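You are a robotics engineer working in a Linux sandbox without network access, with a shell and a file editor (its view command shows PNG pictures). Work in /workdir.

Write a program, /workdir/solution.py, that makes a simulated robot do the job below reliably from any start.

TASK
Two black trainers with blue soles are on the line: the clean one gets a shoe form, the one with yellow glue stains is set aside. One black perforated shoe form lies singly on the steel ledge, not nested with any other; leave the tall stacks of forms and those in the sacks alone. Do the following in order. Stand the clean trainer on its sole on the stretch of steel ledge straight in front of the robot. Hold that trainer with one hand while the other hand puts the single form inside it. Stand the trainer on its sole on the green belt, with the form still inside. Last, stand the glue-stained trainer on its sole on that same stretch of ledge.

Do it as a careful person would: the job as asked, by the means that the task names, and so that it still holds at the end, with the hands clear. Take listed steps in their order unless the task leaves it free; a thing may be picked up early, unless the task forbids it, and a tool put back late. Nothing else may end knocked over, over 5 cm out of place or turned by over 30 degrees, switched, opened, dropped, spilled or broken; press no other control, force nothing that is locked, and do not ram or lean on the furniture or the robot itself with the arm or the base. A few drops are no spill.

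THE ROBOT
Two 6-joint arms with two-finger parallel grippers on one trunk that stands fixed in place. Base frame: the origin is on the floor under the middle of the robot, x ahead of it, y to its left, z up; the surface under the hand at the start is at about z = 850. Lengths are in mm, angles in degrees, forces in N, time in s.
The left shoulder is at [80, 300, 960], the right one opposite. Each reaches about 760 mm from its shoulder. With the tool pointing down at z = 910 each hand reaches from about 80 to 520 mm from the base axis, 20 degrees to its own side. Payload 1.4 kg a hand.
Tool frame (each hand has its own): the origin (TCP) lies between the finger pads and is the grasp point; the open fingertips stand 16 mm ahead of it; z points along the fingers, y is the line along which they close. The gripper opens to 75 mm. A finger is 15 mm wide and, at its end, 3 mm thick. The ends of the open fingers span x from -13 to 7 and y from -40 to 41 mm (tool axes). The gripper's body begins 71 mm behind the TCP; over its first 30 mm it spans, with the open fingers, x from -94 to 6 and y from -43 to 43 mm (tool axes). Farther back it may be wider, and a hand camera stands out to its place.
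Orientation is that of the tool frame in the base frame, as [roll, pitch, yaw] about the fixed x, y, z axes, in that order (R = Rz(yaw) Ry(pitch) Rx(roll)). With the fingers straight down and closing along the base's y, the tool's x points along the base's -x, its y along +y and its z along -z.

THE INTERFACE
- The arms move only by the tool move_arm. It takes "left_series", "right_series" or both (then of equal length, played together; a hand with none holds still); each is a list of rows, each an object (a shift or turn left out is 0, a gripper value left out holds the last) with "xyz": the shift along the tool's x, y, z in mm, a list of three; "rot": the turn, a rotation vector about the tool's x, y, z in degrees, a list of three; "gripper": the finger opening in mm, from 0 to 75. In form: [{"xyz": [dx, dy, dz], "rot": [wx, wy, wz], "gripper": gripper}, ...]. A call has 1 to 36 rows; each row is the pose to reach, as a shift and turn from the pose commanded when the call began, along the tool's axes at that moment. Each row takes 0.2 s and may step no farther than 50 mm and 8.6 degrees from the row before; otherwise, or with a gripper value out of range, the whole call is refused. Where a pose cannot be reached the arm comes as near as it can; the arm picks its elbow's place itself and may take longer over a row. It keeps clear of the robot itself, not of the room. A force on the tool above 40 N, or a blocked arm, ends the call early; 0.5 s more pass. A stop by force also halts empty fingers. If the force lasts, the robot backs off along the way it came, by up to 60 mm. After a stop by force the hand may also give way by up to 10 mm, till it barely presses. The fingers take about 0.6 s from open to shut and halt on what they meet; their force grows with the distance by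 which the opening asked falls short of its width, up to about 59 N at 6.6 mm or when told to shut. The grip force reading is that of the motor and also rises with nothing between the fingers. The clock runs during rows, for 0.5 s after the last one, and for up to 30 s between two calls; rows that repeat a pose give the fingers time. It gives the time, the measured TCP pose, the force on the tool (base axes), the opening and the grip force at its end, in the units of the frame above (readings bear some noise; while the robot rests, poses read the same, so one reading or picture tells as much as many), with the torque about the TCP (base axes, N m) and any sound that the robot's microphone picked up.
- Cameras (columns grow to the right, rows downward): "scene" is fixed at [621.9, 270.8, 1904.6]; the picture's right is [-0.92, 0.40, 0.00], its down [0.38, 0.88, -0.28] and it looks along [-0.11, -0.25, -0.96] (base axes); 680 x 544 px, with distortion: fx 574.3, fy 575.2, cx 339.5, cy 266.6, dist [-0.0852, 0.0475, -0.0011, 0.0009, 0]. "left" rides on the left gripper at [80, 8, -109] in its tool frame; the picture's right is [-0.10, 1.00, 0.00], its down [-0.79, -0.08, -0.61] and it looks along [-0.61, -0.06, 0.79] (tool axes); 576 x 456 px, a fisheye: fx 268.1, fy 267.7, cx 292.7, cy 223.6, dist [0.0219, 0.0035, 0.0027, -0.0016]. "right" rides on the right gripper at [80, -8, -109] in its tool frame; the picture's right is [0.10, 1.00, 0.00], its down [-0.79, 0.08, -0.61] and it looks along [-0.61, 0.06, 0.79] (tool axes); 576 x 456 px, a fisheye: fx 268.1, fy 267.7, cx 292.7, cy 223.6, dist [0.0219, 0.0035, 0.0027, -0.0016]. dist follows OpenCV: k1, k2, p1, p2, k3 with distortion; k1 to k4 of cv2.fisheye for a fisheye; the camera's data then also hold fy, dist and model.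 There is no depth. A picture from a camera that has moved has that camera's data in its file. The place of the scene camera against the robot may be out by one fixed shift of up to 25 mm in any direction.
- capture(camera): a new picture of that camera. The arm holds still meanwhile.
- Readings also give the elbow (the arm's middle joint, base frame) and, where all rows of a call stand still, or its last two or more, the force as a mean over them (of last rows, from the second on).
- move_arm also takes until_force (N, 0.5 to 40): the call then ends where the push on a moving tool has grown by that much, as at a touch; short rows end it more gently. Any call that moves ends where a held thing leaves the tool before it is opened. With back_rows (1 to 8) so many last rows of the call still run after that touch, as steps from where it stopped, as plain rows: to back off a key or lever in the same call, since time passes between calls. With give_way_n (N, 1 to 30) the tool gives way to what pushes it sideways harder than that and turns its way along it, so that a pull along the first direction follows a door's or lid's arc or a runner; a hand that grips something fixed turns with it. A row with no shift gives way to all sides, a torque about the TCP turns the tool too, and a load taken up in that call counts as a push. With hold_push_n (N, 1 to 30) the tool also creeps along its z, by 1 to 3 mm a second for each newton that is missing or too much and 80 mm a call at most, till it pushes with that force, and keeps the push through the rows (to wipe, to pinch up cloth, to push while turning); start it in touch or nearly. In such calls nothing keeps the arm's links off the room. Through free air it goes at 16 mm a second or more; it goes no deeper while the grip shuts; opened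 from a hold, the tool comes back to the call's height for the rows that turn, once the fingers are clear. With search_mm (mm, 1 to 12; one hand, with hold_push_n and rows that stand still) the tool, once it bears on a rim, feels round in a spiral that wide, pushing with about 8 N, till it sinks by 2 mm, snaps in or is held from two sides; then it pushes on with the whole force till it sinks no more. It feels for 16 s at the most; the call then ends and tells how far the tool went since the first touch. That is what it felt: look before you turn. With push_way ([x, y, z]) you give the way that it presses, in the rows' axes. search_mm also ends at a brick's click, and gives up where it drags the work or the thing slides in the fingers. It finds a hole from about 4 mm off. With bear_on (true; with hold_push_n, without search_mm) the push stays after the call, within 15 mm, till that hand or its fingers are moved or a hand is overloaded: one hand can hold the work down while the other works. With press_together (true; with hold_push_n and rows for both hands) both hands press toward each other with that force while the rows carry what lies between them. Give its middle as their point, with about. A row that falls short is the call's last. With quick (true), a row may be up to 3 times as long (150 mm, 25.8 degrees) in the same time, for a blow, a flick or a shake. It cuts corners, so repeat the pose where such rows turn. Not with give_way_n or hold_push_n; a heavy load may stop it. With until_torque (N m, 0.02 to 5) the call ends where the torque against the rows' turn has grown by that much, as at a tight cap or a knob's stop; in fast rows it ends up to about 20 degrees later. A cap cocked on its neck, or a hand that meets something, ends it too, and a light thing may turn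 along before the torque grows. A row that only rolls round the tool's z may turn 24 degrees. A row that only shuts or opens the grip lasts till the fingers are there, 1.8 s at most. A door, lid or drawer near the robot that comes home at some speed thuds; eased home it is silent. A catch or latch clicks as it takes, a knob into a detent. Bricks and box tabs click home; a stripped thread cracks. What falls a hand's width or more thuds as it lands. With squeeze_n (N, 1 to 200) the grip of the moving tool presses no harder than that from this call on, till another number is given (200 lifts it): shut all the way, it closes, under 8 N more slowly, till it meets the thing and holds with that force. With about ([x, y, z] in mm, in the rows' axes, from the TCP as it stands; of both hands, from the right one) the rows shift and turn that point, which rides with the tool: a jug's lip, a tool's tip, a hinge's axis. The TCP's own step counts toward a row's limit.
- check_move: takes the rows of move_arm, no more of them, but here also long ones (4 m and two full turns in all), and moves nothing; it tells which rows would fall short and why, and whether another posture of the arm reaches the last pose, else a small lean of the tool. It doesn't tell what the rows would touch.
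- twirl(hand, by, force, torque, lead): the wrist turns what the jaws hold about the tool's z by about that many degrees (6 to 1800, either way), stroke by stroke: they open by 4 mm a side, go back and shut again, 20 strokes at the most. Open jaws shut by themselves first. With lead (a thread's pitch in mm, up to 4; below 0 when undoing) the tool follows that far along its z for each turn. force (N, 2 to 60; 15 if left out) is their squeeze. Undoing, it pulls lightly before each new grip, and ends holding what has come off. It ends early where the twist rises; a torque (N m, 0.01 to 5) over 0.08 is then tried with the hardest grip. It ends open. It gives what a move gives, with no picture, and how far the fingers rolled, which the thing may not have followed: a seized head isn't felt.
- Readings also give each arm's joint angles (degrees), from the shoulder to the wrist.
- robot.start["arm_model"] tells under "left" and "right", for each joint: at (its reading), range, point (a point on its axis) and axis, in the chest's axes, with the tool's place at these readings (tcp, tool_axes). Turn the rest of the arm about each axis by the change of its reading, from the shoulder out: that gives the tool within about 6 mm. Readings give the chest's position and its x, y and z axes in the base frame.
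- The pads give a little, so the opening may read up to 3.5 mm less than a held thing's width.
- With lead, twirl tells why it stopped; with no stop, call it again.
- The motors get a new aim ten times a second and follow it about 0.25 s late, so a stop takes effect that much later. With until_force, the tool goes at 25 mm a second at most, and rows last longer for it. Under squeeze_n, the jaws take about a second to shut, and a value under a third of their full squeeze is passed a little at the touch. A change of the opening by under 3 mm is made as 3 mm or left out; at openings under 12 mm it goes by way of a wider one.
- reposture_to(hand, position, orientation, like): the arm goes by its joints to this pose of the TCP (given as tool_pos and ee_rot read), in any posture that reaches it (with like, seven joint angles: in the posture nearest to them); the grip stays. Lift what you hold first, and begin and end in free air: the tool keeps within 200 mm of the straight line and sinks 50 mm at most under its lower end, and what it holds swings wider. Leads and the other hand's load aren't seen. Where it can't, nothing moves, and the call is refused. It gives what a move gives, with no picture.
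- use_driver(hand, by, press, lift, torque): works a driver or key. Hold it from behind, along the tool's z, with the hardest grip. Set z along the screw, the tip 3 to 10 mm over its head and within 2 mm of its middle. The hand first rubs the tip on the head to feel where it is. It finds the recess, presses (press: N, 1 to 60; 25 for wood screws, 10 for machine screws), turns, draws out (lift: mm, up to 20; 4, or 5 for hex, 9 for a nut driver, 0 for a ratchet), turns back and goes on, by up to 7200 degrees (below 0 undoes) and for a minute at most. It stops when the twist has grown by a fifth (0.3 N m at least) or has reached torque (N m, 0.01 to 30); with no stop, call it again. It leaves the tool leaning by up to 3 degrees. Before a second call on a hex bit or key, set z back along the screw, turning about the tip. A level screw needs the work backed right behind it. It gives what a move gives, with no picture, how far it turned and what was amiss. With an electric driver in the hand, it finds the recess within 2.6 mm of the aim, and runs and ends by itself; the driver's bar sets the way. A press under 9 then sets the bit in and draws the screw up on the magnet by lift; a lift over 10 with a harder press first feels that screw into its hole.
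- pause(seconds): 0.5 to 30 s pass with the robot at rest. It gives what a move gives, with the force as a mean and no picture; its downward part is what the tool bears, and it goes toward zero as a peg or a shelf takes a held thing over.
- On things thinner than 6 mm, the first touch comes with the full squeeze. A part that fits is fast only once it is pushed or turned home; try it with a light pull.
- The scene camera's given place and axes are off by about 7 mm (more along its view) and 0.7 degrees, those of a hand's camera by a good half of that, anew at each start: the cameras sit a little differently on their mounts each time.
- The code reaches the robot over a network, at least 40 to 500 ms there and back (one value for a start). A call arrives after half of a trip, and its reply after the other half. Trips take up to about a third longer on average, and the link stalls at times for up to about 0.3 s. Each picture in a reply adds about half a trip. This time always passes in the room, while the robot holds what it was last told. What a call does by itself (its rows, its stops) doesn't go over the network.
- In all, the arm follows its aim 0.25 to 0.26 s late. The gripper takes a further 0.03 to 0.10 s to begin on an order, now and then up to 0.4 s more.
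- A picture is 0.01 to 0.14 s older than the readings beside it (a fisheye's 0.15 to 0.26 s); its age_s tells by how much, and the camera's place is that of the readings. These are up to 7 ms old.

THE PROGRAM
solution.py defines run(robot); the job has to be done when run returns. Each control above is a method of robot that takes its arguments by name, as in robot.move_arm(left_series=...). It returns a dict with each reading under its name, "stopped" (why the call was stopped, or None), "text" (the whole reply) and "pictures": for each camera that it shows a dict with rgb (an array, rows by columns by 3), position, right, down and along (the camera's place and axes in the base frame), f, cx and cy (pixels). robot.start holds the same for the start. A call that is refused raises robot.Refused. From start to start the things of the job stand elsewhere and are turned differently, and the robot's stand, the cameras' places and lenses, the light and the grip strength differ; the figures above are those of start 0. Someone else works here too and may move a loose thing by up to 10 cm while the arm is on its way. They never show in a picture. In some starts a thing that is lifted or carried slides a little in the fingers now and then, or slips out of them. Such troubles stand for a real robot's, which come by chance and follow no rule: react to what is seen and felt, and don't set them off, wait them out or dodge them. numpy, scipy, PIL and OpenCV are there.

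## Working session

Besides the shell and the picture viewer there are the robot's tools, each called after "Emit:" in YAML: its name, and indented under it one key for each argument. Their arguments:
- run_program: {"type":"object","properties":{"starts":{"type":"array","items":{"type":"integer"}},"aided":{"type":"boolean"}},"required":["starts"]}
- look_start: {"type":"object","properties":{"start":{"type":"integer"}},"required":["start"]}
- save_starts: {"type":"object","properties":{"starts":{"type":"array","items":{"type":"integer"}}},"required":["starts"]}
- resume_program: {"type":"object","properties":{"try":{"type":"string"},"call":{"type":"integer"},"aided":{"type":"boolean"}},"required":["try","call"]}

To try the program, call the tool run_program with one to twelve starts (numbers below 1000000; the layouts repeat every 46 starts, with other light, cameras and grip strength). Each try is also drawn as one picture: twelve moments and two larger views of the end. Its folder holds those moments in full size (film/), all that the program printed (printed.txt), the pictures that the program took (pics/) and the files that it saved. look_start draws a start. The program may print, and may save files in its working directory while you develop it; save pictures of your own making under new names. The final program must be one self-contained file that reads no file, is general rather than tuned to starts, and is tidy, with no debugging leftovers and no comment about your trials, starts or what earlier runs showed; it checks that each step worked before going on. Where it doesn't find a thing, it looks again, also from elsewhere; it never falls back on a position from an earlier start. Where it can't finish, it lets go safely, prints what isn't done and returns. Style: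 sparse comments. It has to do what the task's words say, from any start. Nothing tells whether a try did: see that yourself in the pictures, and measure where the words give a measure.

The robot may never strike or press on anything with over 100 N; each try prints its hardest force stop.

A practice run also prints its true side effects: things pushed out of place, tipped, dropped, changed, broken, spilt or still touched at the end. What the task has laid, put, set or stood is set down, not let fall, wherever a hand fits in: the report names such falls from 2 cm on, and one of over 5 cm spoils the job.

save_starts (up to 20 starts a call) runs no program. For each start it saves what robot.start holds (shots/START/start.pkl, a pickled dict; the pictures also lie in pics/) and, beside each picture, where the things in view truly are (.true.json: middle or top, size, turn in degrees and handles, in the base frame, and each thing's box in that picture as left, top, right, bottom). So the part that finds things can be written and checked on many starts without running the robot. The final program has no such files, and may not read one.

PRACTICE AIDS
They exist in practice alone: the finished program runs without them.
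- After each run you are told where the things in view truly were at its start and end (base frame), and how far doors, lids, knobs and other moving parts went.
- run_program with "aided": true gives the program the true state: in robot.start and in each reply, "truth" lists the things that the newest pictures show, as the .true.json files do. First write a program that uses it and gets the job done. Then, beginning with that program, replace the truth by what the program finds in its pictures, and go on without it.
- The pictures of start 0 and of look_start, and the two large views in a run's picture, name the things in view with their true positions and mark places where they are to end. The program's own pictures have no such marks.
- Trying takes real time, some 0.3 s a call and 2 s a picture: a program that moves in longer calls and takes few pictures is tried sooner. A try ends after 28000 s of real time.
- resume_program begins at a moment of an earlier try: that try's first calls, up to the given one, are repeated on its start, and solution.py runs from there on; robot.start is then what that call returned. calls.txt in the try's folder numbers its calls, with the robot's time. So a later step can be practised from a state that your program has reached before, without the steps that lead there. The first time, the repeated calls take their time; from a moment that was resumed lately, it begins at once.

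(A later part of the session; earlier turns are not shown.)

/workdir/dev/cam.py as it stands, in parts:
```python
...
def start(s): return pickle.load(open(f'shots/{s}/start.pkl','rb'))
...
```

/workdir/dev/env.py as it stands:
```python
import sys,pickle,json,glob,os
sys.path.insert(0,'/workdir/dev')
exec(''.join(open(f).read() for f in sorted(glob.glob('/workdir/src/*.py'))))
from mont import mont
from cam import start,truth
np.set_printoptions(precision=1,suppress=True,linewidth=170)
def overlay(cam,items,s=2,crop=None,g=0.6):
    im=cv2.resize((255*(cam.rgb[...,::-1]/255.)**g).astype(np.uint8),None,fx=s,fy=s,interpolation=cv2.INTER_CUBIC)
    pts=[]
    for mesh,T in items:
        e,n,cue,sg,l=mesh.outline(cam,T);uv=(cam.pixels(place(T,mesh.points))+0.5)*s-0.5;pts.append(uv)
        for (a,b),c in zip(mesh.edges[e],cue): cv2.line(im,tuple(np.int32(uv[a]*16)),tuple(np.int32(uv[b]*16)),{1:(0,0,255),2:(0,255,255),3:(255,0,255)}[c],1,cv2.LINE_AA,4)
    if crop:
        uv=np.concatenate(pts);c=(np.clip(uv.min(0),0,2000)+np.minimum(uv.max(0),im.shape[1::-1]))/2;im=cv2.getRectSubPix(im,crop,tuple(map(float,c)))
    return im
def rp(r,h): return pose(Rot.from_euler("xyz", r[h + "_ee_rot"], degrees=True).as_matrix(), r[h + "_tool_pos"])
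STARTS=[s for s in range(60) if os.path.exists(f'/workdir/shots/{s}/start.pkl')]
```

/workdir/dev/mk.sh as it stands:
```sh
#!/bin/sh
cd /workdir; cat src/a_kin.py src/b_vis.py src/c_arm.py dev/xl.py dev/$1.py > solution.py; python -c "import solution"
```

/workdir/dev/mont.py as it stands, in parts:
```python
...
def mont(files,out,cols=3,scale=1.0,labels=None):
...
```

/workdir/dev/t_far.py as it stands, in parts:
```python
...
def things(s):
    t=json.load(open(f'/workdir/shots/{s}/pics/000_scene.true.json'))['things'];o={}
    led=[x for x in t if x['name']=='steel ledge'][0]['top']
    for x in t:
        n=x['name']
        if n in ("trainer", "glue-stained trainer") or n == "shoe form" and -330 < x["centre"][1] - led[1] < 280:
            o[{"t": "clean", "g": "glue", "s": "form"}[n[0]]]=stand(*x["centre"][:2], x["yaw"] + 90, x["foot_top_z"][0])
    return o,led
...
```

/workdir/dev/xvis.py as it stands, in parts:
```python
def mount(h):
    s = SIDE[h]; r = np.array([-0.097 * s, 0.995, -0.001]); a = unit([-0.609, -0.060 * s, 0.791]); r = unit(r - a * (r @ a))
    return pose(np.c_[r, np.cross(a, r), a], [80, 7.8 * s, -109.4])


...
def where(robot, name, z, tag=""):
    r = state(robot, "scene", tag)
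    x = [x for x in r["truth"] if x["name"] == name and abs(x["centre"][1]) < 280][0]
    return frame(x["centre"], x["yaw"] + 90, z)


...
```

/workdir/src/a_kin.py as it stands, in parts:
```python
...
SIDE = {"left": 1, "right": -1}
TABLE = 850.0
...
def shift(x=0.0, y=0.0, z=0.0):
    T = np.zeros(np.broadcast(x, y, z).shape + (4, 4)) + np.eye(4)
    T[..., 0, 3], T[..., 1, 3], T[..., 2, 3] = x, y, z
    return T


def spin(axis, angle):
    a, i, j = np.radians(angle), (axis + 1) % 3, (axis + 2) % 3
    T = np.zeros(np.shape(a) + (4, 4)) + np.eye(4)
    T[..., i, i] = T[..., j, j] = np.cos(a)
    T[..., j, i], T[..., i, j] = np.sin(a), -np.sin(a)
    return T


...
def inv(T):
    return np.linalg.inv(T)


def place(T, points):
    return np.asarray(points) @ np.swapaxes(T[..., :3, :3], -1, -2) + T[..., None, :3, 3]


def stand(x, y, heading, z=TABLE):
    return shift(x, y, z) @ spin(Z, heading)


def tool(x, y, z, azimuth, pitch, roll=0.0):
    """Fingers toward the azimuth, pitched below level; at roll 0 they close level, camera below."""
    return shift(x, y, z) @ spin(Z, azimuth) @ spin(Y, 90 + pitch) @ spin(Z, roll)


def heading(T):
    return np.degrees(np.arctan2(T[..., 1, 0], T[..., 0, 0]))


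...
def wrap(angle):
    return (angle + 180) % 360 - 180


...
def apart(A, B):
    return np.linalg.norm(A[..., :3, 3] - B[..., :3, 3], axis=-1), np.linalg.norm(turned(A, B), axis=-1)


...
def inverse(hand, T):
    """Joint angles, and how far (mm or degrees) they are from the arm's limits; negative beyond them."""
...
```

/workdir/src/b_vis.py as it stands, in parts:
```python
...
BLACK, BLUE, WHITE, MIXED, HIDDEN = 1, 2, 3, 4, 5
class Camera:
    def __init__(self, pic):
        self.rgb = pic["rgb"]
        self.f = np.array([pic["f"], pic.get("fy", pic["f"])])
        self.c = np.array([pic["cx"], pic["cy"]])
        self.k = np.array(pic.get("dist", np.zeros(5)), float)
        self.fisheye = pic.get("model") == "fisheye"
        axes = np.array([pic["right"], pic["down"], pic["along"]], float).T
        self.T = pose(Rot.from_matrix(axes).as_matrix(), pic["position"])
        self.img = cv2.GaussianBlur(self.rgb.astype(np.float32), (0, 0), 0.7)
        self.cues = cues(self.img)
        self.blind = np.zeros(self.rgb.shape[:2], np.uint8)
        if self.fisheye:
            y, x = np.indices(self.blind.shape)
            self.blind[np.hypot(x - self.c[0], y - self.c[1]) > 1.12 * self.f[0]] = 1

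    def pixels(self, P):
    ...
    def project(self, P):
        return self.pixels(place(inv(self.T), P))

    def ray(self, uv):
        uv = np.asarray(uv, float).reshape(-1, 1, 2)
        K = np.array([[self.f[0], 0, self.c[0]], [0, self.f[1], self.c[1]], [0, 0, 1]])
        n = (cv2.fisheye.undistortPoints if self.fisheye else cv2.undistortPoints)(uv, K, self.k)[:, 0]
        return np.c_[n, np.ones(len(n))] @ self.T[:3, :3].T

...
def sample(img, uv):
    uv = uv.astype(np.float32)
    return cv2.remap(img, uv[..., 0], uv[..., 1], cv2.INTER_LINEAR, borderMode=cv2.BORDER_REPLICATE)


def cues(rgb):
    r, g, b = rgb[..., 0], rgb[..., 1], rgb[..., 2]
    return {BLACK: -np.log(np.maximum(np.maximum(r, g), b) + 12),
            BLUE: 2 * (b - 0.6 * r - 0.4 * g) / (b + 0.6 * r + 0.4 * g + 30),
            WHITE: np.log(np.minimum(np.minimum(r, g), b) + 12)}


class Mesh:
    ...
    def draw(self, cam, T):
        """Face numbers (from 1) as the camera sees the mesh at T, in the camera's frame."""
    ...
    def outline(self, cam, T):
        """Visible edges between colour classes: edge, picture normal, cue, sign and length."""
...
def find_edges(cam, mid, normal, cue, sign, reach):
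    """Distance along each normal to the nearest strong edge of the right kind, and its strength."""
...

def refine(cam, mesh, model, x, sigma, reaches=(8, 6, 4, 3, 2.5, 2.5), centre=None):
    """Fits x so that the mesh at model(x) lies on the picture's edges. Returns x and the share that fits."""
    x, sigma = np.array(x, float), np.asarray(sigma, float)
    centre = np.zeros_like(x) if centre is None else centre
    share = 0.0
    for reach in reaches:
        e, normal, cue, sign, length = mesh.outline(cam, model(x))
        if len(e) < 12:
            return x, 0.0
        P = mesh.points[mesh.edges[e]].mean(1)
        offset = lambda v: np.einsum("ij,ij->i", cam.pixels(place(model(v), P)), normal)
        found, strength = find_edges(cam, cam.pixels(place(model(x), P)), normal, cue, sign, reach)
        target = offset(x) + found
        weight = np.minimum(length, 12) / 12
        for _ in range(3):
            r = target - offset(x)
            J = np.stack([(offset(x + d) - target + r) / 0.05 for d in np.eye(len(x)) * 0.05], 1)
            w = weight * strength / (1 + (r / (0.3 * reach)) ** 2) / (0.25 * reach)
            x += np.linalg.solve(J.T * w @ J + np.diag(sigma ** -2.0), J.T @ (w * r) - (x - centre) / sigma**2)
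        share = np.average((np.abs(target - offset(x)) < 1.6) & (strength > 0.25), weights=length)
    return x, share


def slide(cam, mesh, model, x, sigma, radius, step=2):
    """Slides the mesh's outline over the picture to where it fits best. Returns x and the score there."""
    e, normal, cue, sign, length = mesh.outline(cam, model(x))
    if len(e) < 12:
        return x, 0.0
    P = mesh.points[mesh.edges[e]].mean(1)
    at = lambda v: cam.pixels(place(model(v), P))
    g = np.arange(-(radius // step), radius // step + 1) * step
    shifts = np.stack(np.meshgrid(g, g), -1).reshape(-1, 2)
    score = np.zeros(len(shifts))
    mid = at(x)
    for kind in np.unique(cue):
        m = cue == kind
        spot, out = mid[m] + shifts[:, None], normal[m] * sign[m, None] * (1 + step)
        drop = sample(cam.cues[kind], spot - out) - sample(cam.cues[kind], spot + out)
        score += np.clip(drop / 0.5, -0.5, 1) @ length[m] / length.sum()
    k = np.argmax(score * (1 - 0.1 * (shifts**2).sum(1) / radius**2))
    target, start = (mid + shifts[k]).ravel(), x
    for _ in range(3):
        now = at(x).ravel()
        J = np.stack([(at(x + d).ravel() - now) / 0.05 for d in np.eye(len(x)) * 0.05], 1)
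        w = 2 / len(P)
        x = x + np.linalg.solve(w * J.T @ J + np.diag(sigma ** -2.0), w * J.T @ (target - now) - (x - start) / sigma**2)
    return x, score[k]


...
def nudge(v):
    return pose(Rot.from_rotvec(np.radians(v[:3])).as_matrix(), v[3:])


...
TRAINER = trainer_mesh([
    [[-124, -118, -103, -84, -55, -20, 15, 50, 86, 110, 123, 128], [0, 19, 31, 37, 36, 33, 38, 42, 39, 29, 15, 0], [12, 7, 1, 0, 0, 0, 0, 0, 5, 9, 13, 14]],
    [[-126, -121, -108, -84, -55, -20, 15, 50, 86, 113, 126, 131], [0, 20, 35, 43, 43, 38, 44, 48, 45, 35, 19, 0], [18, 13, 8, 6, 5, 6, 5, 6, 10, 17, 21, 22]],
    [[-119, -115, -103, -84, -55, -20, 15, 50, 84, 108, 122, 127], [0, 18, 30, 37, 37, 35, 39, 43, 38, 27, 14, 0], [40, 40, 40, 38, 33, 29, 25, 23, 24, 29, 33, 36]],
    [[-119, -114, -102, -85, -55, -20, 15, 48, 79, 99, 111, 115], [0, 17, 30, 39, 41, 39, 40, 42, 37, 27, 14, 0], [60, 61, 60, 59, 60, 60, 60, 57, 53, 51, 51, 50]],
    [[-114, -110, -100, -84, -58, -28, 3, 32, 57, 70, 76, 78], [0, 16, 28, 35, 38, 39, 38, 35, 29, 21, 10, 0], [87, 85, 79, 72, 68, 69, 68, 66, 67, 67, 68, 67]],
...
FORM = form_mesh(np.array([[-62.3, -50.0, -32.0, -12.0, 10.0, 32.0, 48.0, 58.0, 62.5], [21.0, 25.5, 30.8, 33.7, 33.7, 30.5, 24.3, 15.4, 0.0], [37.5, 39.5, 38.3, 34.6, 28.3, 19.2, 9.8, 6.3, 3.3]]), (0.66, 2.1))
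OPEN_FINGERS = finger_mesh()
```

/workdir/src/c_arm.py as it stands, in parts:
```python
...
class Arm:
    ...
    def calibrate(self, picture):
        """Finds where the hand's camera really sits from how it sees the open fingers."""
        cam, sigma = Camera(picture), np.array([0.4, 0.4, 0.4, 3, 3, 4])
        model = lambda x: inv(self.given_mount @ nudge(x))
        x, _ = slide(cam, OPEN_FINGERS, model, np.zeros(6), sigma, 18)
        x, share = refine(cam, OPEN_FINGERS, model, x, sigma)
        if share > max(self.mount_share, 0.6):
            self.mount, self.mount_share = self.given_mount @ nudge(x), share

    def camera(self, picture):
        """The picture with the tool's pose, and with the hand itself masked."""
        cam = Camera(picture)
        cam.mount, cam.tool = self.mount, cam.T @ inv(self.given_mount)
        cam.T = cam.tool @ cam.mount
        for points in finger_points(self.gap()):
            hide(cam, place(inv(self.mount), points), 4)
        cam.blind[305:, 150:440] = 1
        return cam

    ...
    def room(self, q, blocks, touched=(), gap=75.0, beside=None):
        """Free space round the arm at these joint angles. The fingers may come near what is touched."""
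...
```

```bash
cd /workdir; cp -r src dev/old/src_v1; python - <<'E'
import re
s=open('src/b_vis.py').read()
a=s.index('def refine(');b=s.index('def slide(')
s=s[:a]+'''def measure(view, x, reach):
    """How far the picture's edges lie from the outline as a function of x, their strengths and lengths."""
    cam, mesh, model = view
    e, normal, cue, sign, length = mesh.outline(cam, model(x))
    if len(e) < 12:
        return lambda v: np.zeros(1), np.zeros(1), np.ones(1)
    P = mesh.points[mesh.edges[e]].mean(1)
    mid = cam.pixels(place(model(x), P))
    found, strength = find_edges(cam, mid, normal, cue, sign, reach)
    return lambda v: found + ((mid - cam.pixels(place(model(v), P))) * normal).sum(1), strength, length


def refine(views, x, sigma, reaches=(8, 6, 4, 3, 2.5, 2.5), centre=None):
    """Fits x so that in each view (camera, mesh, model) the mesh at model(x) lies on the picture's edges.
    Returns x and for each view the share of the outline that fits."""
    x, sigma = np.array(x, float), np.asarray(sigma, float)
    centre = x.copy() if centre is None else centre
    for reach in reaches:
        parts = [measure(view, x, reach) for view in views]
        misses = lambda v: np.concatenate([miss(v) for miss, _, _ in parts])
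        weight = np.concatenate([strength * np.minimum(length, 12) / 12 for _, strength, length in parts])
        r = misses(x)
        J = np.stack([(r - misses(x + d)) / 0.05 for d in np.eye(len(x)) * 0.05], 1)
        for _ in range(3):
            w = weight / (1 + (r / (0.3 * reach)) ** 2) / (0.25 * reach)
            x += np.linalg.solve(J.T * w @ J + np.diag(sigma**-2), J.T @ (w * r) - (x - centre) / sigma**2)
            r = misses(x)
    return x, np.array([np.average((np.abs(miss(x)) < 1.6) & (strength > 0.25), weights=length)
                        for miss, strength, length in parts])


'''+s[b:]
s=s.replace('def slide(cam, mesh, model, x, sigma, radius, step=2):\n    """Slides the mesh\'s outline over the picture to where it fits best. Returns x and the score there."""\n','def slide(view, x, sigma, radius, step=2):\n    """Slides the mesh\'s outline over the picture to where it fits best. Returns x and the score there."""\n    cam, mesh, model = view\n    sigma = np.asarray(sigma, float)\n')
s=s.replace('''        self.img = cv2''','''        self.pivot = self.T[:3, 3]
        self.img = cv2''')
s=s.replace('''    def ray(self, uv):''','''    def moved(self, error):
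        """The camera's pose if its carrier is turned and shifted by this much."""
        return shift(*self.pivot) @ nudge(error) @ shift(*-self.pivot) @ self.T

    def lookup(self, mask, P, unseen):
        """The mask's values at these points of the room."""
        uv = np.round(self.project(P)).astype(int)
        u, v = np.moveaxis(np.clip(uv, 0, np.array(mask.shape[::-1]) - 1), -1, 0)
        return np.where((u == uv[..., 0]) & (v == uv[..., 1]) & (self.blind[v, u] == 0), mask[v, u], unseen)

    def ray(self, uv):''')
open('src/b_vis.py','w').write(s)
s=open('src/c_arm.py').read()
s=s.replace('''        model = lambda x: inv(self.given_mount @ nudge(x))
        x, _ = slide(cam, OPEN_FINGERS, model, np.zeros(6), sigma, 18)
        x, share = refine(cam, OPEN_FINGERS, model, x, sigma)
''','''        view = cam, OPEN_FINGERS, lambda x: inv(self.given_mount @ nudge(x))
        x, (share,) = refine([view], slide(view, np.zeros(6), sigma, 18)[0], sigma, centre=np.zeros(6))
''').replace("cam.T = cam.tool @ cam.mount\n","cam.T, cam.pivot = cam.tool @ cam.mount, cam.tool[:3, 3]\n")
open('src/c_arm.py','w').write(s)
E
cat > src/bb_find.py <<'E'


# ---------------------------------------------------------------- finding things

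MESH = {"clean": TRAINER, "stained": TRAINER, "form": FORM}
CELL = 5.0
GRID = np.stack(np.meshgrid(np.arange(200, 1101, CELL), np.arange(-900, 901, CELL), indexing="ij"), -1)


def grid_at(z):
    return np.dstack([GRID, np.full(GRID.shape[:2], z)])


def dark_mask(cam):
    value = cam.img.max(2)
    dark = (value < 0.5 * np.median(value)) & (cam.img[..., 1] < 1.35 * cam.img[..., 0] + 10)
    return cv2.morphologyEx(dark.astype(np.uint8), cv2.MORPH_CLOSE, np.ones((5, 5), np.uint8))


def silhouette(cam, mesh, T):
    return mesh.draw(cam, inv(cam.T) @ T)[0] > 0


def peaks(score, least, spacing, most):
    score, spots = score.copy(), []
    while len(spots) < most and score.max() > least:
        spots.append(GRID[np.unravel_index(score.argmax(), score.shape)])
        score[np.linalg.norm(GRID - spots[-1], axis=-1) < spacing] = 0
    return spots


def search(cam, mesh, spots, offset, radius):
    """Fits the standing mesh near these spots. Returns pairs of share and pose, best first, none overlapping."""
    back = inv(cam.T)
    view, sigma = (cam, mesh, lambda x: back @ stand(*x)), [40, 40, 8]
    fits = []
    for spot in spots:
        starts = [np.r_[(stand(*spot, h) @ shift(-offset))[:2, 3], h] for h in range(0, 360, 15)]
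        for x, score in sorted((slide(view, x, sigma, radius) for x in starts), key=lambda fit: -fit[1])[:4]:
            if score > 0.2:
                x, (share,) = refine([view], x, sigma, (6, 4, 2.5, 2.5))
                fits.append((share + 0.5 * slide(view, x, sigma, 1, 1)[1], stand(*x)))
    kept = []
    for share, T in sorted(fits, key=lambda fit: -fit[0]):
        if all(apart(T, other)[0] > 85 for _, other in kept):
            kept.append((share, T))
    return kept


def yellow_share(cam, T):
    r, g, b = cam.img[silhouette(cam, TRAINER, T)].T
    return np.mean((r > 1.8 * b + 15) & (g > 1.4 * b + 10) & (r > 0.9 * g))


def find_trainers(cam):
    blue = cam.lookup(cam.cues[BLUE] > 0.42, grid_at(TABLE + 25), False)
    spots = peaks(cv2.GaussianBlur(blue.astype(np.float32), (0, 0), 3), 0.12, 70, 6)
    return search(cam, TRAINER, spots, -50, 30)


def find_forms(cam, trainers):
    dark = dark_mask(cam)
    for T in trainers:
        dark[silhouette(cam, TRAINER, T)] = 0
    dark = cam.lookup(dark, grid_at(TABLE + 18), 0.5).astype(np.float32)
    blob = cv2.GaussianBlur(dark, (0, 0), 4) - cv2.GaussianBlur(dark, (0, 0), 12)
    blob[(GRID[..., 0] < 290) | (GRID[..., 0] > 800) | (np.abs(GRID[..., 1]) > 560)] = 0
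    return search(cam, FORM, peaks(blob, 0.3, 60, 6), 0, 12)
E
cat > dev/t_find.py <<'E'
exec(open('/workdir/dev/t_far.py').read().split("if __name__")[0])
import time
def err(T,S): return '%4.0f %4.0f %4.0f'%(*(T-S)[:2,3],wrap(heading(T)-heading(S)))
for s in eval(sys.argv[1]):
    if s not in STARTS: continue
    o,led=things(s);cam=Camera(start(s)['pictures']['scene']);t=time.time()
    tr=find_trainers(cam);fo=find_forms(cam,[T for q,T in tr[:2]])
    line=f'{s:2d} '
    for q,T in tr[:2]:
        k=min(('clean','glue'),key=lambda k:apart(T,o[k])[0]);line+=f'| {k:5s} {q:.2f} {err(T,o[k])} y{100*yellow_share(cam,T):4.1f} '
    line+='(%.2f)'%(tr[2][0] if len(tr)>2 else 0)
    if fo: line+=f'| form {fo[0][0]:.2f} {err(fo[0][1],o["form"])} (%.2f)'%(fo[1][0] if len(fo)>1 else 0)
    print(line,'%.1fs'%(time.time()-t),flush=True)
E
(timeout 500 python dev/t_find.py "range(0,23)" > /tmp/a.txt 2>&1 & timeout 500 python dev/t_find.py "range(23,46)" > /tmp/b.txt 2>&1; wait); cat /tmp/a.txt /tmp/b.txt
```

```text
 0 | glue  1.35  -15   -4    0 y 2.9 | clean 1.32  -18   -2    1 y 0.0 (0.47)| form 1.50  -19   -8    1 (1.03) 2.1s
 1 | glue  1.15    3  -29   -0 y 3.6 | clean 1.11    4  -26    0 y 0.0 (0.44)| form 1.50   -2  -24   -0 (1.09) 2.1s
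 2 | glue  1.34  -10   -2   -1 y 3.8 | clean 1.21  -10   -0    1 y 0.0 (0.51)| form 1.50  -12   -0   -0 (0.92) 2.0s
 3 | glue  1.36   -6   15   -1 y 5.6 | clean 1.21   -3   15    0 y 0.0 (0.43)| form 1.50   -5   17   -0 (0.91) 2.1s
 4 | clean 1.25   -4    3    0 y 0.0 | glue  1.23   -2    1    0 y 4.1 (0.57)| form 1.50   -7   -0    0 (1.15) 2.2s
 5 | glue  1.23   10  -17   -1 y 1.6 | clean 1.05   14  -12    0 y 0.0 (0.50)| form 1.50    5  -14   -0 (0.89) 2.3s
 6 | glue  1.30   16  -14   -0 y 3.4 | clean 1.23   18   -9    0 y 0.0 (0.54)| form 1.50   13  -12   -0 (0.81) 2.2s
 7 | glue  1.26  -10   -3   -0 y 4.0 | clean 1.25  -11    3    0 y 0.0 (0.57)| form 1.50  -16    0    1 (1.04) 2.2s
 8 | clean 1.36  -18    1    0 y 0.0 | glue  1.33  -18   -0   -0 y 1.6 (0.56)| form 1.50  -20   -1   -1 (0.94) 2.1s
 9 | glue  1.38    6   -3    0 y 4.5 | clean 1.17    2   -2    1 y 0.0 (0.54)| form 1.50    1   -5    1 (1.17) 2.1s
10 | glue  1.33    3    4   -0 y 2.0 | clean 1.25    3    8    0 y 0.0 (0.54)| form 1.50   -2    7    0 (1.01) 2.0s
11 | glue  1.30   -7   13   -0 y 3.6 | clean 1.26   -8   14    1 y 0.0 (0.52)| form 1.50   -9   12   -0 (0.94) 2.1s
12 | clean 1.24   -2    1    1 y 0.0 | glue  1.19    0   -4   -0 y 4.3 (0.44)| form 1.50   -6   -2    0 (0.91) 2.0s
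13 | glue  1.07   -7   -2    0 y 4.4 | clean 1.05   -8    8    0 y 0.0 (0.46)| form 1.50  -17    5    1 (1.01) 2.0s
14 | glue  1.23    1    0   -1 y 4.1 | clean 1.16    5   12   -0 y 0.0 (0.55)| form 1.48   -5    8    0 (1.11) 2.1s
15 | clean 1.28  -10   -0    0 y 0.0 | glue  1.24   -8   -6   -0 y 4.4 (0.50)| form 1.50  -16   -6    1 (0.96) 2.1s
16 | clean 1.34   10   18    2 y 0.0 | glue  1.27   13   12   -0 y 3.7 (0.55)| form 1.50    5   11    0 (1.06) 2.1s
17 | clean 1.33   -1    1    0 y 0.0 | glue  1.19    2   -4    0 y 2.1 (0.50)| form 1.50   -4   -3   -0 (1.09) 2.2s
18 | glue  1.26   -3  -12   -1 y 3.1 | clean 1.23   -0  -10   -0 y 0.0 (0.59)| form 1.50   -9   -7   -0 (1.14) 2.2s
19 | glue  1.27   -1    0   -1 y 3.6 | clean 1.24   -0   -1    0 y 0.0 (0.53)| form 1.50    1    1    1 (1.01) 2.3s
20 | clean 1.28   -2   -2    1 y 0.0 | glue  1.23   -1   -3   -1 y 2.1 (0.57)| form 1.50   -3   -3   -0 (0.95) 2.2s
22 | glue  1.29   -5   16   -0 y 4.5 | clean 1.24   -5   19    1 y 0.0 (0.44)| form 1.50  -10   18   -0 (1.14) 2.1s
23 | clean 1.32  -17   -8    0 y 0.0 | glue  1.27  -17   -8    0 y 4.2 (0.48)| form 1.50  -18   -7   -0 (0.79) 2.2s
24 | glue  1.33   16    0    0 y 5.3 | clean 1.29   12    3    1 y 0.0 (0.49)| form 1.50    9   -1    1 (0.81) 2.1s
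25 | clean 1.30  -12   -9   -1 y 0.0 | glue  1.25  -14  -15   -1 y 2.8 (0.55)| form 1.50  -20   -8   -0 (0.88) 2.1s
26 | glue  1.29   -9    6   -0 y 2.9 | clean 1.23   -8    9    1 y 0.0 (0.49)| form 1.49  -11   10   -0 (0.91) 2.1s
27 | clean 1.31   -2   -5    0 y 0.0 | glue  1.26   -5   -6   -0 y 3.2 (0.52)| form 1.41   -2   -2   -0 (1.06) 2.2s
28 | glue  1.29    2    4    0 y 2.7 | clean 1.16   -2    8    1 y 0.0 (0.53)| form 1.50   -4    4    1 (1.27) 2.2s
29 | glue  1.28   -0   21    0 y 3.6 | clean 1.22   -2   26    0 y 0.0 (0.52)| form 1.50   -9   24    1 (1.20) 2.2s
30 | clean 1.20   -7   -6    0 y 0.0 | glue  1.19   -5  -10   -0 y 2.4 (0.50)| form 1.40  -14   -6   -2 (1.12) 2.3s
31 | clean 1.24    4  -25    1 y 0.0 | glue  1.15   10  -30    0 y 3.8 (0.47)| form 1.50    0  -32    0 (0.92) 2.1s
32 | clean 1.38    0   -4   -0 y 0.0 | glue  1.33   -4   -4   -1 y 5.1 (0.58)| form 1.16    2 -794  164 (0.98) 2.1s
33 | clean 1.28    0    2    1 y 0.0 | glue  1.26    3   -3   -0 y 4.1 (0.51)| form 1.50   -5    3   -1 (1.03) 2.2s
34 | clean 1.28    9   16    0 y 0.0 | glue  1.22   10   10   -0 y 3.5 (0.55)| form 1.50    3   12   -1 (1.03) 2.1s
35 | clean 1.29   13    4    0 y 0.0 | glue  1.28   16   -1    0 y 2.7 (0.62)| form 1.50    7    2    0 (0.95) 2.1s
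36 | clean 1.19    6   24    1 y 0.0 | glue  1.11    5   18   -0 y 5.6 (0.50)| form 1.50    1   22   -0 (0.72) 2.1s
37 | glue  1.27  -18   20   -1 y 3.3 | clean 1.25  -11   27   -1 y 0.0 (0.55)| form 1.15    2 -635  -86 (1.12) 2.2s
38 | glue  1.32   30   -5    1 y 4.6 | clean 1.27   26   -2    1 y 0.0 (0.47)| form 1.50   27   -5    1 (1.07) 2.2s
39 | glue  1.23   -7  -21    1 y 5.3 | clean 1.15  -10  -16    1 y 0.0 (0.49)| form 1.50  -18  -19    0 (0.91) 2.2s
40 | glue  1.30    2  -13   -1 y 3.0 | clean 1.21    3  -11    0 y 0.0 (0.54)| form 1.50    2   -9   -1 (0.97) 2.5s
41 | glue  1.22    6  -33    0 y 2.9 | clean 1.16   10  -27   -0 y 0.0 (0.51)| form 1.50    3  -26   -0 (0.99) 2.4s
42 | glue  1.32   12   -4   -1 y 2.1 | clean 1.17   13   -6    0 y 0.0 (0.54)| form 1.50   13   -2   -0 (0.97) 2.3s
43 | clean 1.25    9   -5    1 y 0.0 | glue  1.21   11  -11    1 y 2.7 (0.51)| form 1.50    5   -6   -0 (0.93) 2.3s
44 | glue  1.19  -28   13   -0 y 5.1 | clean 1.16  -26   17    1 y 0.0 (0.51)| form 1.48  -38   16   -1 (1.09) 2.3s
45 | glue  1.25   25    8    0 y 1.0 | clean 1.12   24   17    1 y 0.0 (0.50)| form 1.19   17   15  177 (1.14) 2.4s
```

```bash
cd /workdir
cat >> src/bb_find.py <<'E'


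def align(scene, hands, things):
    """Fits the things and the errors of all cameras together, and corrects the cameras.
    Returns the things, the scene camera's error and the hand cameras that agree with it."""
    names, n = list(things), 3 * len(things)
    hand_sigma, errors, cams = [3, 3, 3, 4, 4, 4], [np.zeros(6)], [scene]
    for cam in hands:
        views = [(cam, MESH[k], lambda e, k=k, cam=cam: inv(cam.moved(e)) @ things[k]) for k in names]
        loose = [3, 3, 3, 15, 15, 8]
        fits = [refine(views, refine([view], slide(view, np.zeros(6), loose, 44)[0], loose)[0], loose)
                for view in views]
        error, shares = max(fits, key=lambda fit: fit[1].sum())
        if shares.sum() > 1.3:
            errors.append(error)
            cams.append(cam)
    model = lambda i, j: lambda x: inv(cams[i].moved(x[n + 6 * i:n + 6 * i + 6])) @ stand(*x[3 * j:3 * j + 3])
    views = [(cam, MESH[k], model(i, j)) for i, cam in enumerate(cams) for j, k in enumerate(names)]
    x = np.concatenate([[*things[k][:2, 3], heading(things[k])] for k in names] + errors)
    sigma = [100, 100, 20] * len(names) + [0.7, 0.7, 0.7, 15, 15, 15] + hand_sigma * (len(cams) - 1)
    x, shares = refine(views, x, sigma, (4, 3, 2.5, 2.5), np.r_[x[:n], 0 * x[n:]])
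    for cam, error in zip(cams, x[n:].reshape(-1, 6)):
        cam.T = cam.moved(error)
    align.shares, align.x = shares, x
    return {k: stand(*x[3 * j:3 * j + 3]) for j, k in enumerate(names)}, x[n:n + 6], cams[1:]


def find_ledge(cam, depth=250):
    """The x of the ledge's middle, from its two long edges."""
    x, y = np.meshgrid(np.arange(200.0, 760), np.arange(-300.0, 500, 5), indexing="ij")
    top = sample(cam.cues[WHITE], cam.project(np.dstack([x, y, 0 * x + TABLE])))
    step = np.clip(top[6:] - top[:-6], -0.4, 0.4).mean(1)
    return x[np.argmax(np.abs(step[:-depth]) - step[depth:]) + 3, 0] + depth / 2


def find_stacks(cams, ledge):
    """Cells of the ledge over which no camera sees through a column of more than a trainer's height."""
    solid = np.abs(GRID[..., 0] - ledge) < 135
    for cam in cams:
        dark = cv2.dilate(dark_mask(cam), np.ones((3, 3), np.uint8))
        clear = sum(1 - cam.lookup(dark, grid_at(TABLE + z), 1) for z in range(6, 140, 12))
        solid &= clear < 2
    return cv2.morphologyEx(solid.astype(np.uint8), cv2.MORPH_OPEN, np.ones((5, 5), np.uint8))
E
cat > dev/t_surv.py <<'E'
exec(open('/workdir/dev/t_far.py').read().split("if __name__")[0])
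import time
def err(T,S): return '%3.0f %3.0f %2.0f'%(*(T-S)[:2,3],wrap(heading(T)-heading(S)))
class C: pass
def fake(h,pic):
    c=C();c.reading={h+'_ee_rot':[0,0,0],h+'_tool_pos':[0,0,0],h+'_finger_gap':75.};a=Arm(c,h);a.calibrate(pic);return a.camera(pic),a.mount_share
ims=[]
for d in sorted(glob.glob(sys.argv[1])):
    s=int(d.split('start')[1]);o,led=things(s%46);o['stained']=o['glue']
    L=pickle.load(open(d+'/log.pkl','rb'));P={c:r['pictures'][c] for _,c,r in L[:3]};t=time.time()
    cam=Camera(P['scene']);tr=sorted([T for q,T in find_trainers(cam)[:2]],key=lambda T:yellow_share(cam,T));fo=find_forms(cam,tr)
    th=dict(clean=tr[0],stained=tr[1],form=fo[0][1]);hs=[fake(h,P[h]) for h in SIDE]
    th2,e,hc=align(cam,[c for c,_ in hs],th);x0=find_ledge(cam)
    print(s,'f%.2f'%fo[0][0],'mount %.2f %.2f'%(hs[0][1],hs[1][1]),' | '.join(err(th[k],o[k])+' >'+err(th2[k],o[k]) for k in th),'ledge',x0-led[0],(align.shares*100).astype(int),align.x[15:],'%.1fs'%(time.time()-t))
    st=find_stacks([cam]+hc,x0);im=np.dstack([st*200]*3).astype(np.uint8)
    for x,y,h in((6,346,12),(-3,-395,-10),(57,-507,10)):
        u=np.array([(-62,21),(-12,34),(32,31),(62,0),(32,-31),(-12,-34),(-62,-21)]);p=place(stand(led[0]+x,led[1]+y,h),np.c_[u,0*u[:,0]])[:,:2]
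        cv2.polylines(im,[np.int32(((p-[200,-900])/5)[:,::-1]*16)],True,(0,0,255),1,cv2.LINE_AA,4)
    ims.append(im[:100])
    if len(sys.argv)>2 and s==int(sys.argv[2]):
        mont([np.where(dark_mask(c)[...,None]>0,c.rgb[...,::-1]//2+[100,0,100],c.rgb[...,::-1]).astype(np.uint8) for c in [cam]+hc],'view/b.png',3,.8)
mont(ims,'view/a.png',2,2)
E
timeout 500 python dev/t_surv.py "runs/017_*" 14
```

```text
11 f1.50 mount 0.95 0.90  -8  14  1 >  6   2  1 |  -7  13 -0 >  7   2 -0 |  -9  12  0 >  6   1 -0 ledge 7.0 [ 87  86 100  84  90 100  98  99 100] [ 0.3  2.5  0.4 -1.   2.4 -5.8 -2.9 -1.8  1.8 -0.1 -2.  -1.5] 3.2s
14 f1.49 mount 0.92 0.92   5  11 -0 >  9  -2  1 |   1   0 -1 >  9  -2 -1 |  -5   9  0 >  8  -1 -0 ledge 14.0 [ 90  91 100  99  87 100 100  61 100] [-1.2  1.4  0.4  0.   2.1 -4.5  1.1  0.7  0.2 -0.3 -1.9 -2.9] 3.2s
25 f1.50 mount 0.85 0.89 -12  -9 -1 > 13  -6 -0 | -14 -15 -1 > 12  -7 -1 | -20  -8 -0 > 10  -3  0 ledge 14.0 [ 89  88 100  87  97  98  92  97 100] [ 1.3  1.3 -1.6  0.2  2.1 -2.3  1.6 -1.  -1.1 -1.6 -2.8 -2.5] 3.1s
28 f1.50 mount 0.91 0.89  -2   8  1 > 13   4  0 |   2   4  0 > 15   3 -0 |  -4   4  1 > 12   3  0 ledge 17.0 [ 78  92 100  97  98 100  95 100 100] [-1.5 -1.3  1.7 -0.8  0.6 -2.4 -2.1 -2.2  1.  -0.5 -0.6 -2.1] 3.2s
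37 f1.49 mount 0.89 0.86 -11  27 -0 >  9  -3  0 | -18  20 -1 >  8  -5 -0 | -22  35 -1 > 11  -2 -1 ledge 14.0 [88 88 97 90 97  0 97 66 83] [-0.9 -3.2  1.   1.9 -0.7 -0.5  3.9 -6.2  1.  -1.9  1.4  7.9] 3.0s
45 f1.37 mount 0.92 0.91  24  17  1 > 11  -2  1 |  25   8  0 > 13  -2  0 |  15  17  1 > 11  -1 -0 ledge 17.0 [ 89  86 100  98  98 100  89  75 100] [-0.7 -0.   1.4 -0.7  1.3 -3.2 -1.6 -1.8  2.5  0.1 -1.1 -1.5] 3.0s
53 f1.50 mount 0.81 0.95   2  -7 -0 > 10  -1  0 |   2 -11 -1 >  9  -2 -1 |  -2  -7  0 >  8  -1  0 ledge 14.0 [ 90  85 100  40  92  95  96  92 100] [ 7.1  1.8 -5.8 -1.4  3.8 -9.4  3.2  2.9 -4.9  1.1 -4.2 -5.6] 3.2s
62 f1.50 mount 0.89 0.87  23   1  0 > 10   2  1 |  22  -7 -1 > 11   0 -1 |  12   0 -0 > 10  -1  0 ledge 11.0 [ 90  81 100  96  91 100  99  90  98] [ 2.  -0.6 -1.5  2.1 -0.3 -0.2  3.3 -2.8  0.8 -2.2  0.7  5.7] 3.1s
```

```bash
cd /workdir; cat > /tmp/t.py <<'E'
exec(open('/workdir/dev/t_surv.py').read().split("ims=[]")[0])
for d in sorted(glob.glob('runs/017_*')):
    s=int(d.split('start')[1]);o,led=things(s%46);o['stained']=o.pop('glue')
    L=pickle.load(open(d+'/log.pkl','rb'));P={c:r['pictures'][c] for _,c,r in L[:3]}
    for h in SIDE:
        cam,_=fake(h,P[h]);views=[(cam,MESH[k],lambda e,k=k:inv(cam.moved(e))@o[k]) for k in o];loose=[5,5,5,25,25,25]
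        fits=[refine(views,refine([v],slide(v,np.zeros(6),loose,44)[0],loose)[0],loose) for v in views]
        e,sh=max(fits,key=lambda f:f[1].sum());print(s,h[0],e,sh*100,'cam moved',(cam.moved(e)-cam.T)[:3,3],'mount',cam.mount[:3,3])
E
timeout 300 python /tmp/t.py
```

```text
11 l [  0.1   2.4   0.1  -3.4   2.8 -11.7] [ 86.7 100.   93.6] cam moved [-3.3  2.6 -6.7] mount [  79.6   13.2 -107.1]
11 r [-2.8 -1.4  1.8 -4.4 -4.5  0.7] [ 99.2 100.   98.5] cam moved [-2.8 -7.8  0.6] mount [ 71.9  -6.3 -98.3]
14 l [-1.1  1.6  0.5 -5.1  1.7 -5.6] [ 96.4 100.   92.7] cam moved [-5.4  0.6 -3.1] mount [  78.5    4.  -108. ]
14 r [ 1.5  1.   0.6 -3.6 -4.5 -4.6] [100.  100.   65.3] cam moved [-2.9 -5.8 -3.8] mount [  80.2   -5.6 -110.8]
25 l [ 0.9  1.8 -1.7 -6.5  8.2 -2.9] [86.  98.6 95.8] cam moved [-4.4 11.7  2. ] mount [  79.7   10.1 -113.6]
25 r [ 2.  -0.7 -0.5 -7.1 -4.1 -4. ] [ 94.4 100.   97.2] cam moved [-7.7 -3.2 -7.5] mount [  79.5   -6.2 -111.7]
28 l [ -1.5  -1.2   1.5 -11.7  -1.5  -4.5] [ 97.9 100.   96.9] cam moved [-13.2  -4.9  -8.8] mount [  86.1    7.3 -111.9]
28 r [ -1.8  -2.    0.7 -11.3  -1.8  -4.1] [ 96.  100.   94.6] cam moved [-10.6  -3.3  -6.4] mount [  82.7   -7.8 -111.4]
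37 l [-0.9 -3.6  1.1 -4.3  1.  -8. ] [91.9  0.  99.8] cam moved [ -5.4  -1.5 -16.8] mount [  81.2    8.3 -110.7]
37 r [  2.9  -5.8   0.4 -19.   12.1  18.6] [99.1 84.8 75.1] cam moved [-18.5  11.3   2.8] mount [  80.9   -6.5 -114.4]
45 l [-0.6  0.2  1.3 -9.   2.8 -4.1] [ 97.1 100.   97.8] cam moved [-10.3   0.   -4.1] mount [  82.3    6.2 -110.7]
45 r [ -1.2  -1.9   2.3 -10.2   1.1  -6.9] [ 92.1 100.   76.1] cam moved [-7.8 -3.8 -9.6] mount [  80.    -8.1 -107.2]
53 l [  6.5   1.7  -6.   -2.8   4.2 -18.5] [ 43.4 100.   90.5] cam moved [ 4.3 15.6 -7.6] mount [  80.     8.5 -111.4]
53 r [ 3.4  2.9 -4.7 -4.8 -3.4 -9.4] [ 95.7 100.   95.2] cam moved [-8.3  6.2 -6.1] mount [  75.6   -5.5 -105.1]
62 l [ 2.  -0.4 -1.7 -4.7 -0.1 -1.9] [ 93.5 100.   90.8] cam moved [-3.2  3.2 -0.9] mount [  77.3    4.6 -107.4]
62 r [  3.1  -2.2   0.7 -11.8   0.8  10.7] [ 99.8 100.   91.2] cam moved [-11.1  -0.8   2.8] mount [  80.3   -7.7 -110.7]
```

View /workdir/view/a.png

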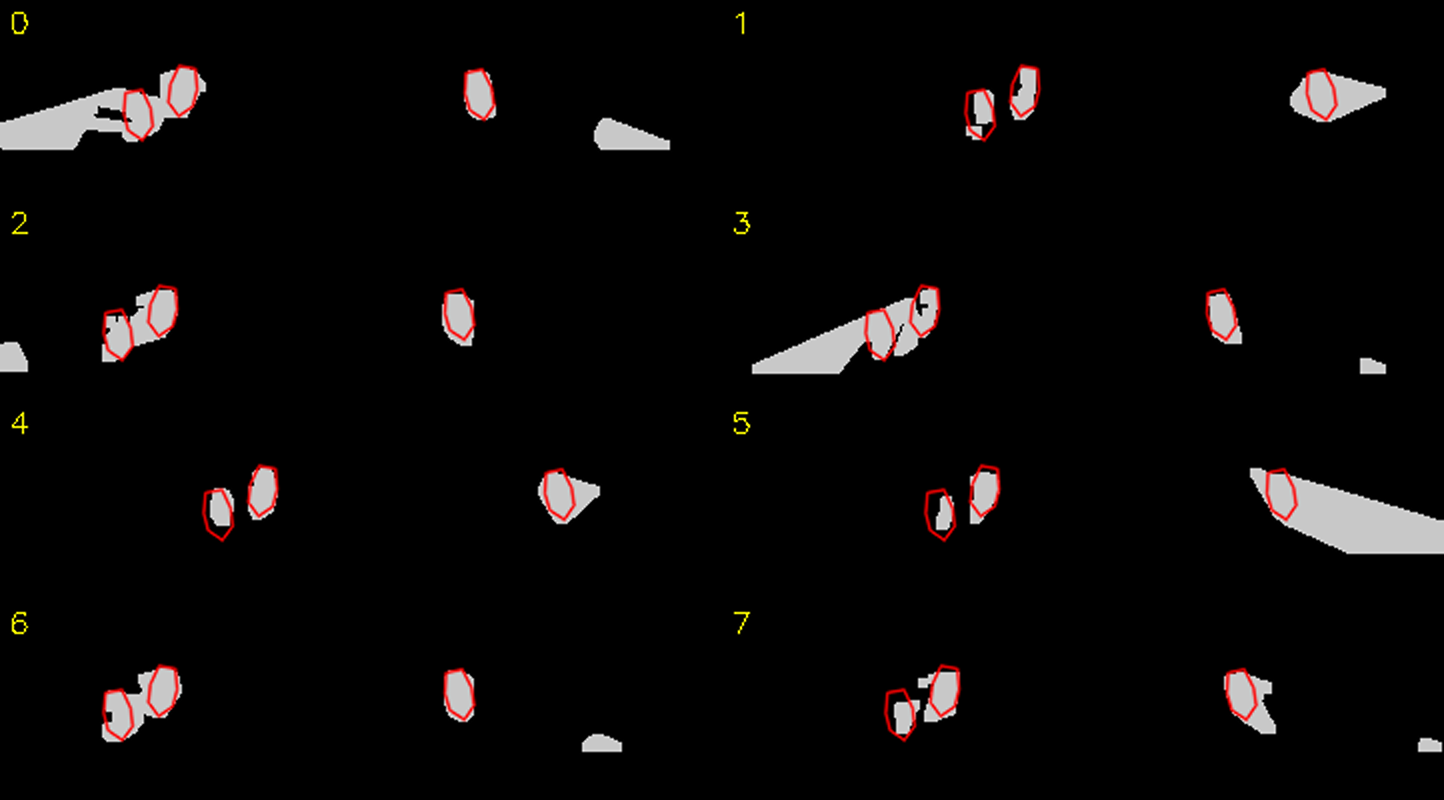

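View /workdir/view/b.png

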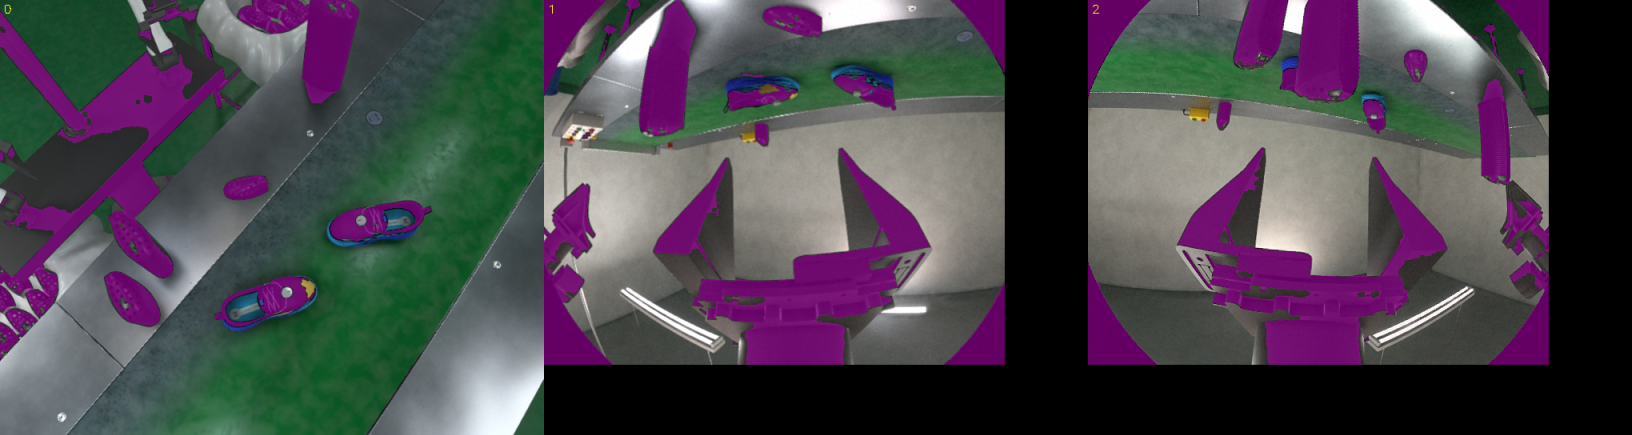

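```bash
cd /workdir
cat > /tmp/t.py <<'E'
exec(open('/workdir/dev/t_far.py').read().split("if __name__")[0])
print(np.array([start(s)['pictures']['scene']['position'] for s in STARTS[:46:4]]).T)
def nose(x, z, a): return shift(x, 0, z) @ spin(Y, a) @ shift(-62.5)
N=np.array([nose(*s) for s in [(-38,105,52),(-28,35,47),(10,66,40),(38,26,40)]])
xs=np.arange(360,520,20);ys=np.arange(-200,260,40);hs=np.arange(-135,-20,15)
for x0 in (430,480):
  print('ledge',x0)
  for h in hs:
    line=f'h{h:5d} '
    for y in ys:
        best=(-99,)
        for x in xs+x0-430:
            S=stand(x,y,h)
            if abs(x-x0)+85*abs(np.cos(np.radians(h)))+46>122: continue
            a=max((inverse('right',S@N@tool(-22,0,0,180,p)@shift(z=-16))[1].min(),p) for p in (80,90,100,110))
            b=max((inverse('left',np.array([S@tool(-128,0,102,0,p),S@shift(-55,0,15)@tool(-128,0,102,0,p)]))[1].min(),p) for p in (10,20,35,50))
            best=max(best,(min(a[0],b[0]),x,a[1],b[1]))
        line+=('%3d:%3d/%3d/%2d '%best if best[0]>0 else ' '*15)
    print(line)
print(ys)
E
timeout 300 python /tmp/t.py
```

```text
[[ 621.9  608.6  308.9  631.2  336.1  589.   431.7  659.8  485.3 1002.2  636.4  179.4]
 [ 270.8  -43.2   30.5  336.2  -92.7 -176.9 -121.3    4.6  -78.3  -38.5  237.4  -15.7]
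 [1904.6 1928.1 1930.  1886.3 1904.7 1903.9 1951.6 1923.4 1940.  2287.8 1953.7 1931. ]]
ledge 430
h -135                                                                                                                                                                                     
h -120                                                                                                                                                                                     
h -105  31:380/ 90/35  26:380/ 90/35  20:380/ 90/35  13:380/ 80/50   9:380/ 80/50   4:380/ 80/50                                                                                           
h  -90  27:360/ 80/35  31:360/ 90/50  35:360/ 90/50  36:360/ 90/50  33:360/ 80/35  24:360/ 80/50  18:360/ 80/50  11:360/ 80/50   5:360/ 80/50                                              
h  -75   3:380/100/50  10:380/ 90/50  22:380/ 80/50  28:380/ 80/50  30:380/ 80/50  33:380/ 80/50  34:400/ 80/35  25:400/ 80/50  17:380/ 80/50   2:380/ 80/50                               
h  -60                                                               2:400/ 80/50   8:400/ 80/50   9:400/ 80/50   0:400/ 80/50                                                             
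h  -45                                                                                                                                                                                     
h  -30                                                                                                                                                                                     
ledge 480
h -135                                                                                                                                                                                     
h -120                                                                                                                                                                                     
h -105  19:430/ 80/20  18:430/ 80/20   7:430/ 80/35   1:430/ 80/50                                                                                                                         
h  -90  24:410/ 80/35  29:410/ 80/35  32:410/ 80/35  35:410/ 80/35  32:410/ 80/35  22:410/ 80/35  15:410/ 80/50   9:410/ 80/50   3:410/ 80/50                                              
h  -75                  2:430/ 90/35  12:430/ 80/50  19:430/ 80/50  24:430/ 80/50  26:430/ 80/50  27:430/ 80/35  12:430/ 80/35                                                             
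h  -60                                                                                                                                                                                     
h  -45                                                                                                                                                                                     
h  -30                                                                                                                                                                                     
[-200 -160 -120  -80  -40    0   40   80  120  160  200  240]
```

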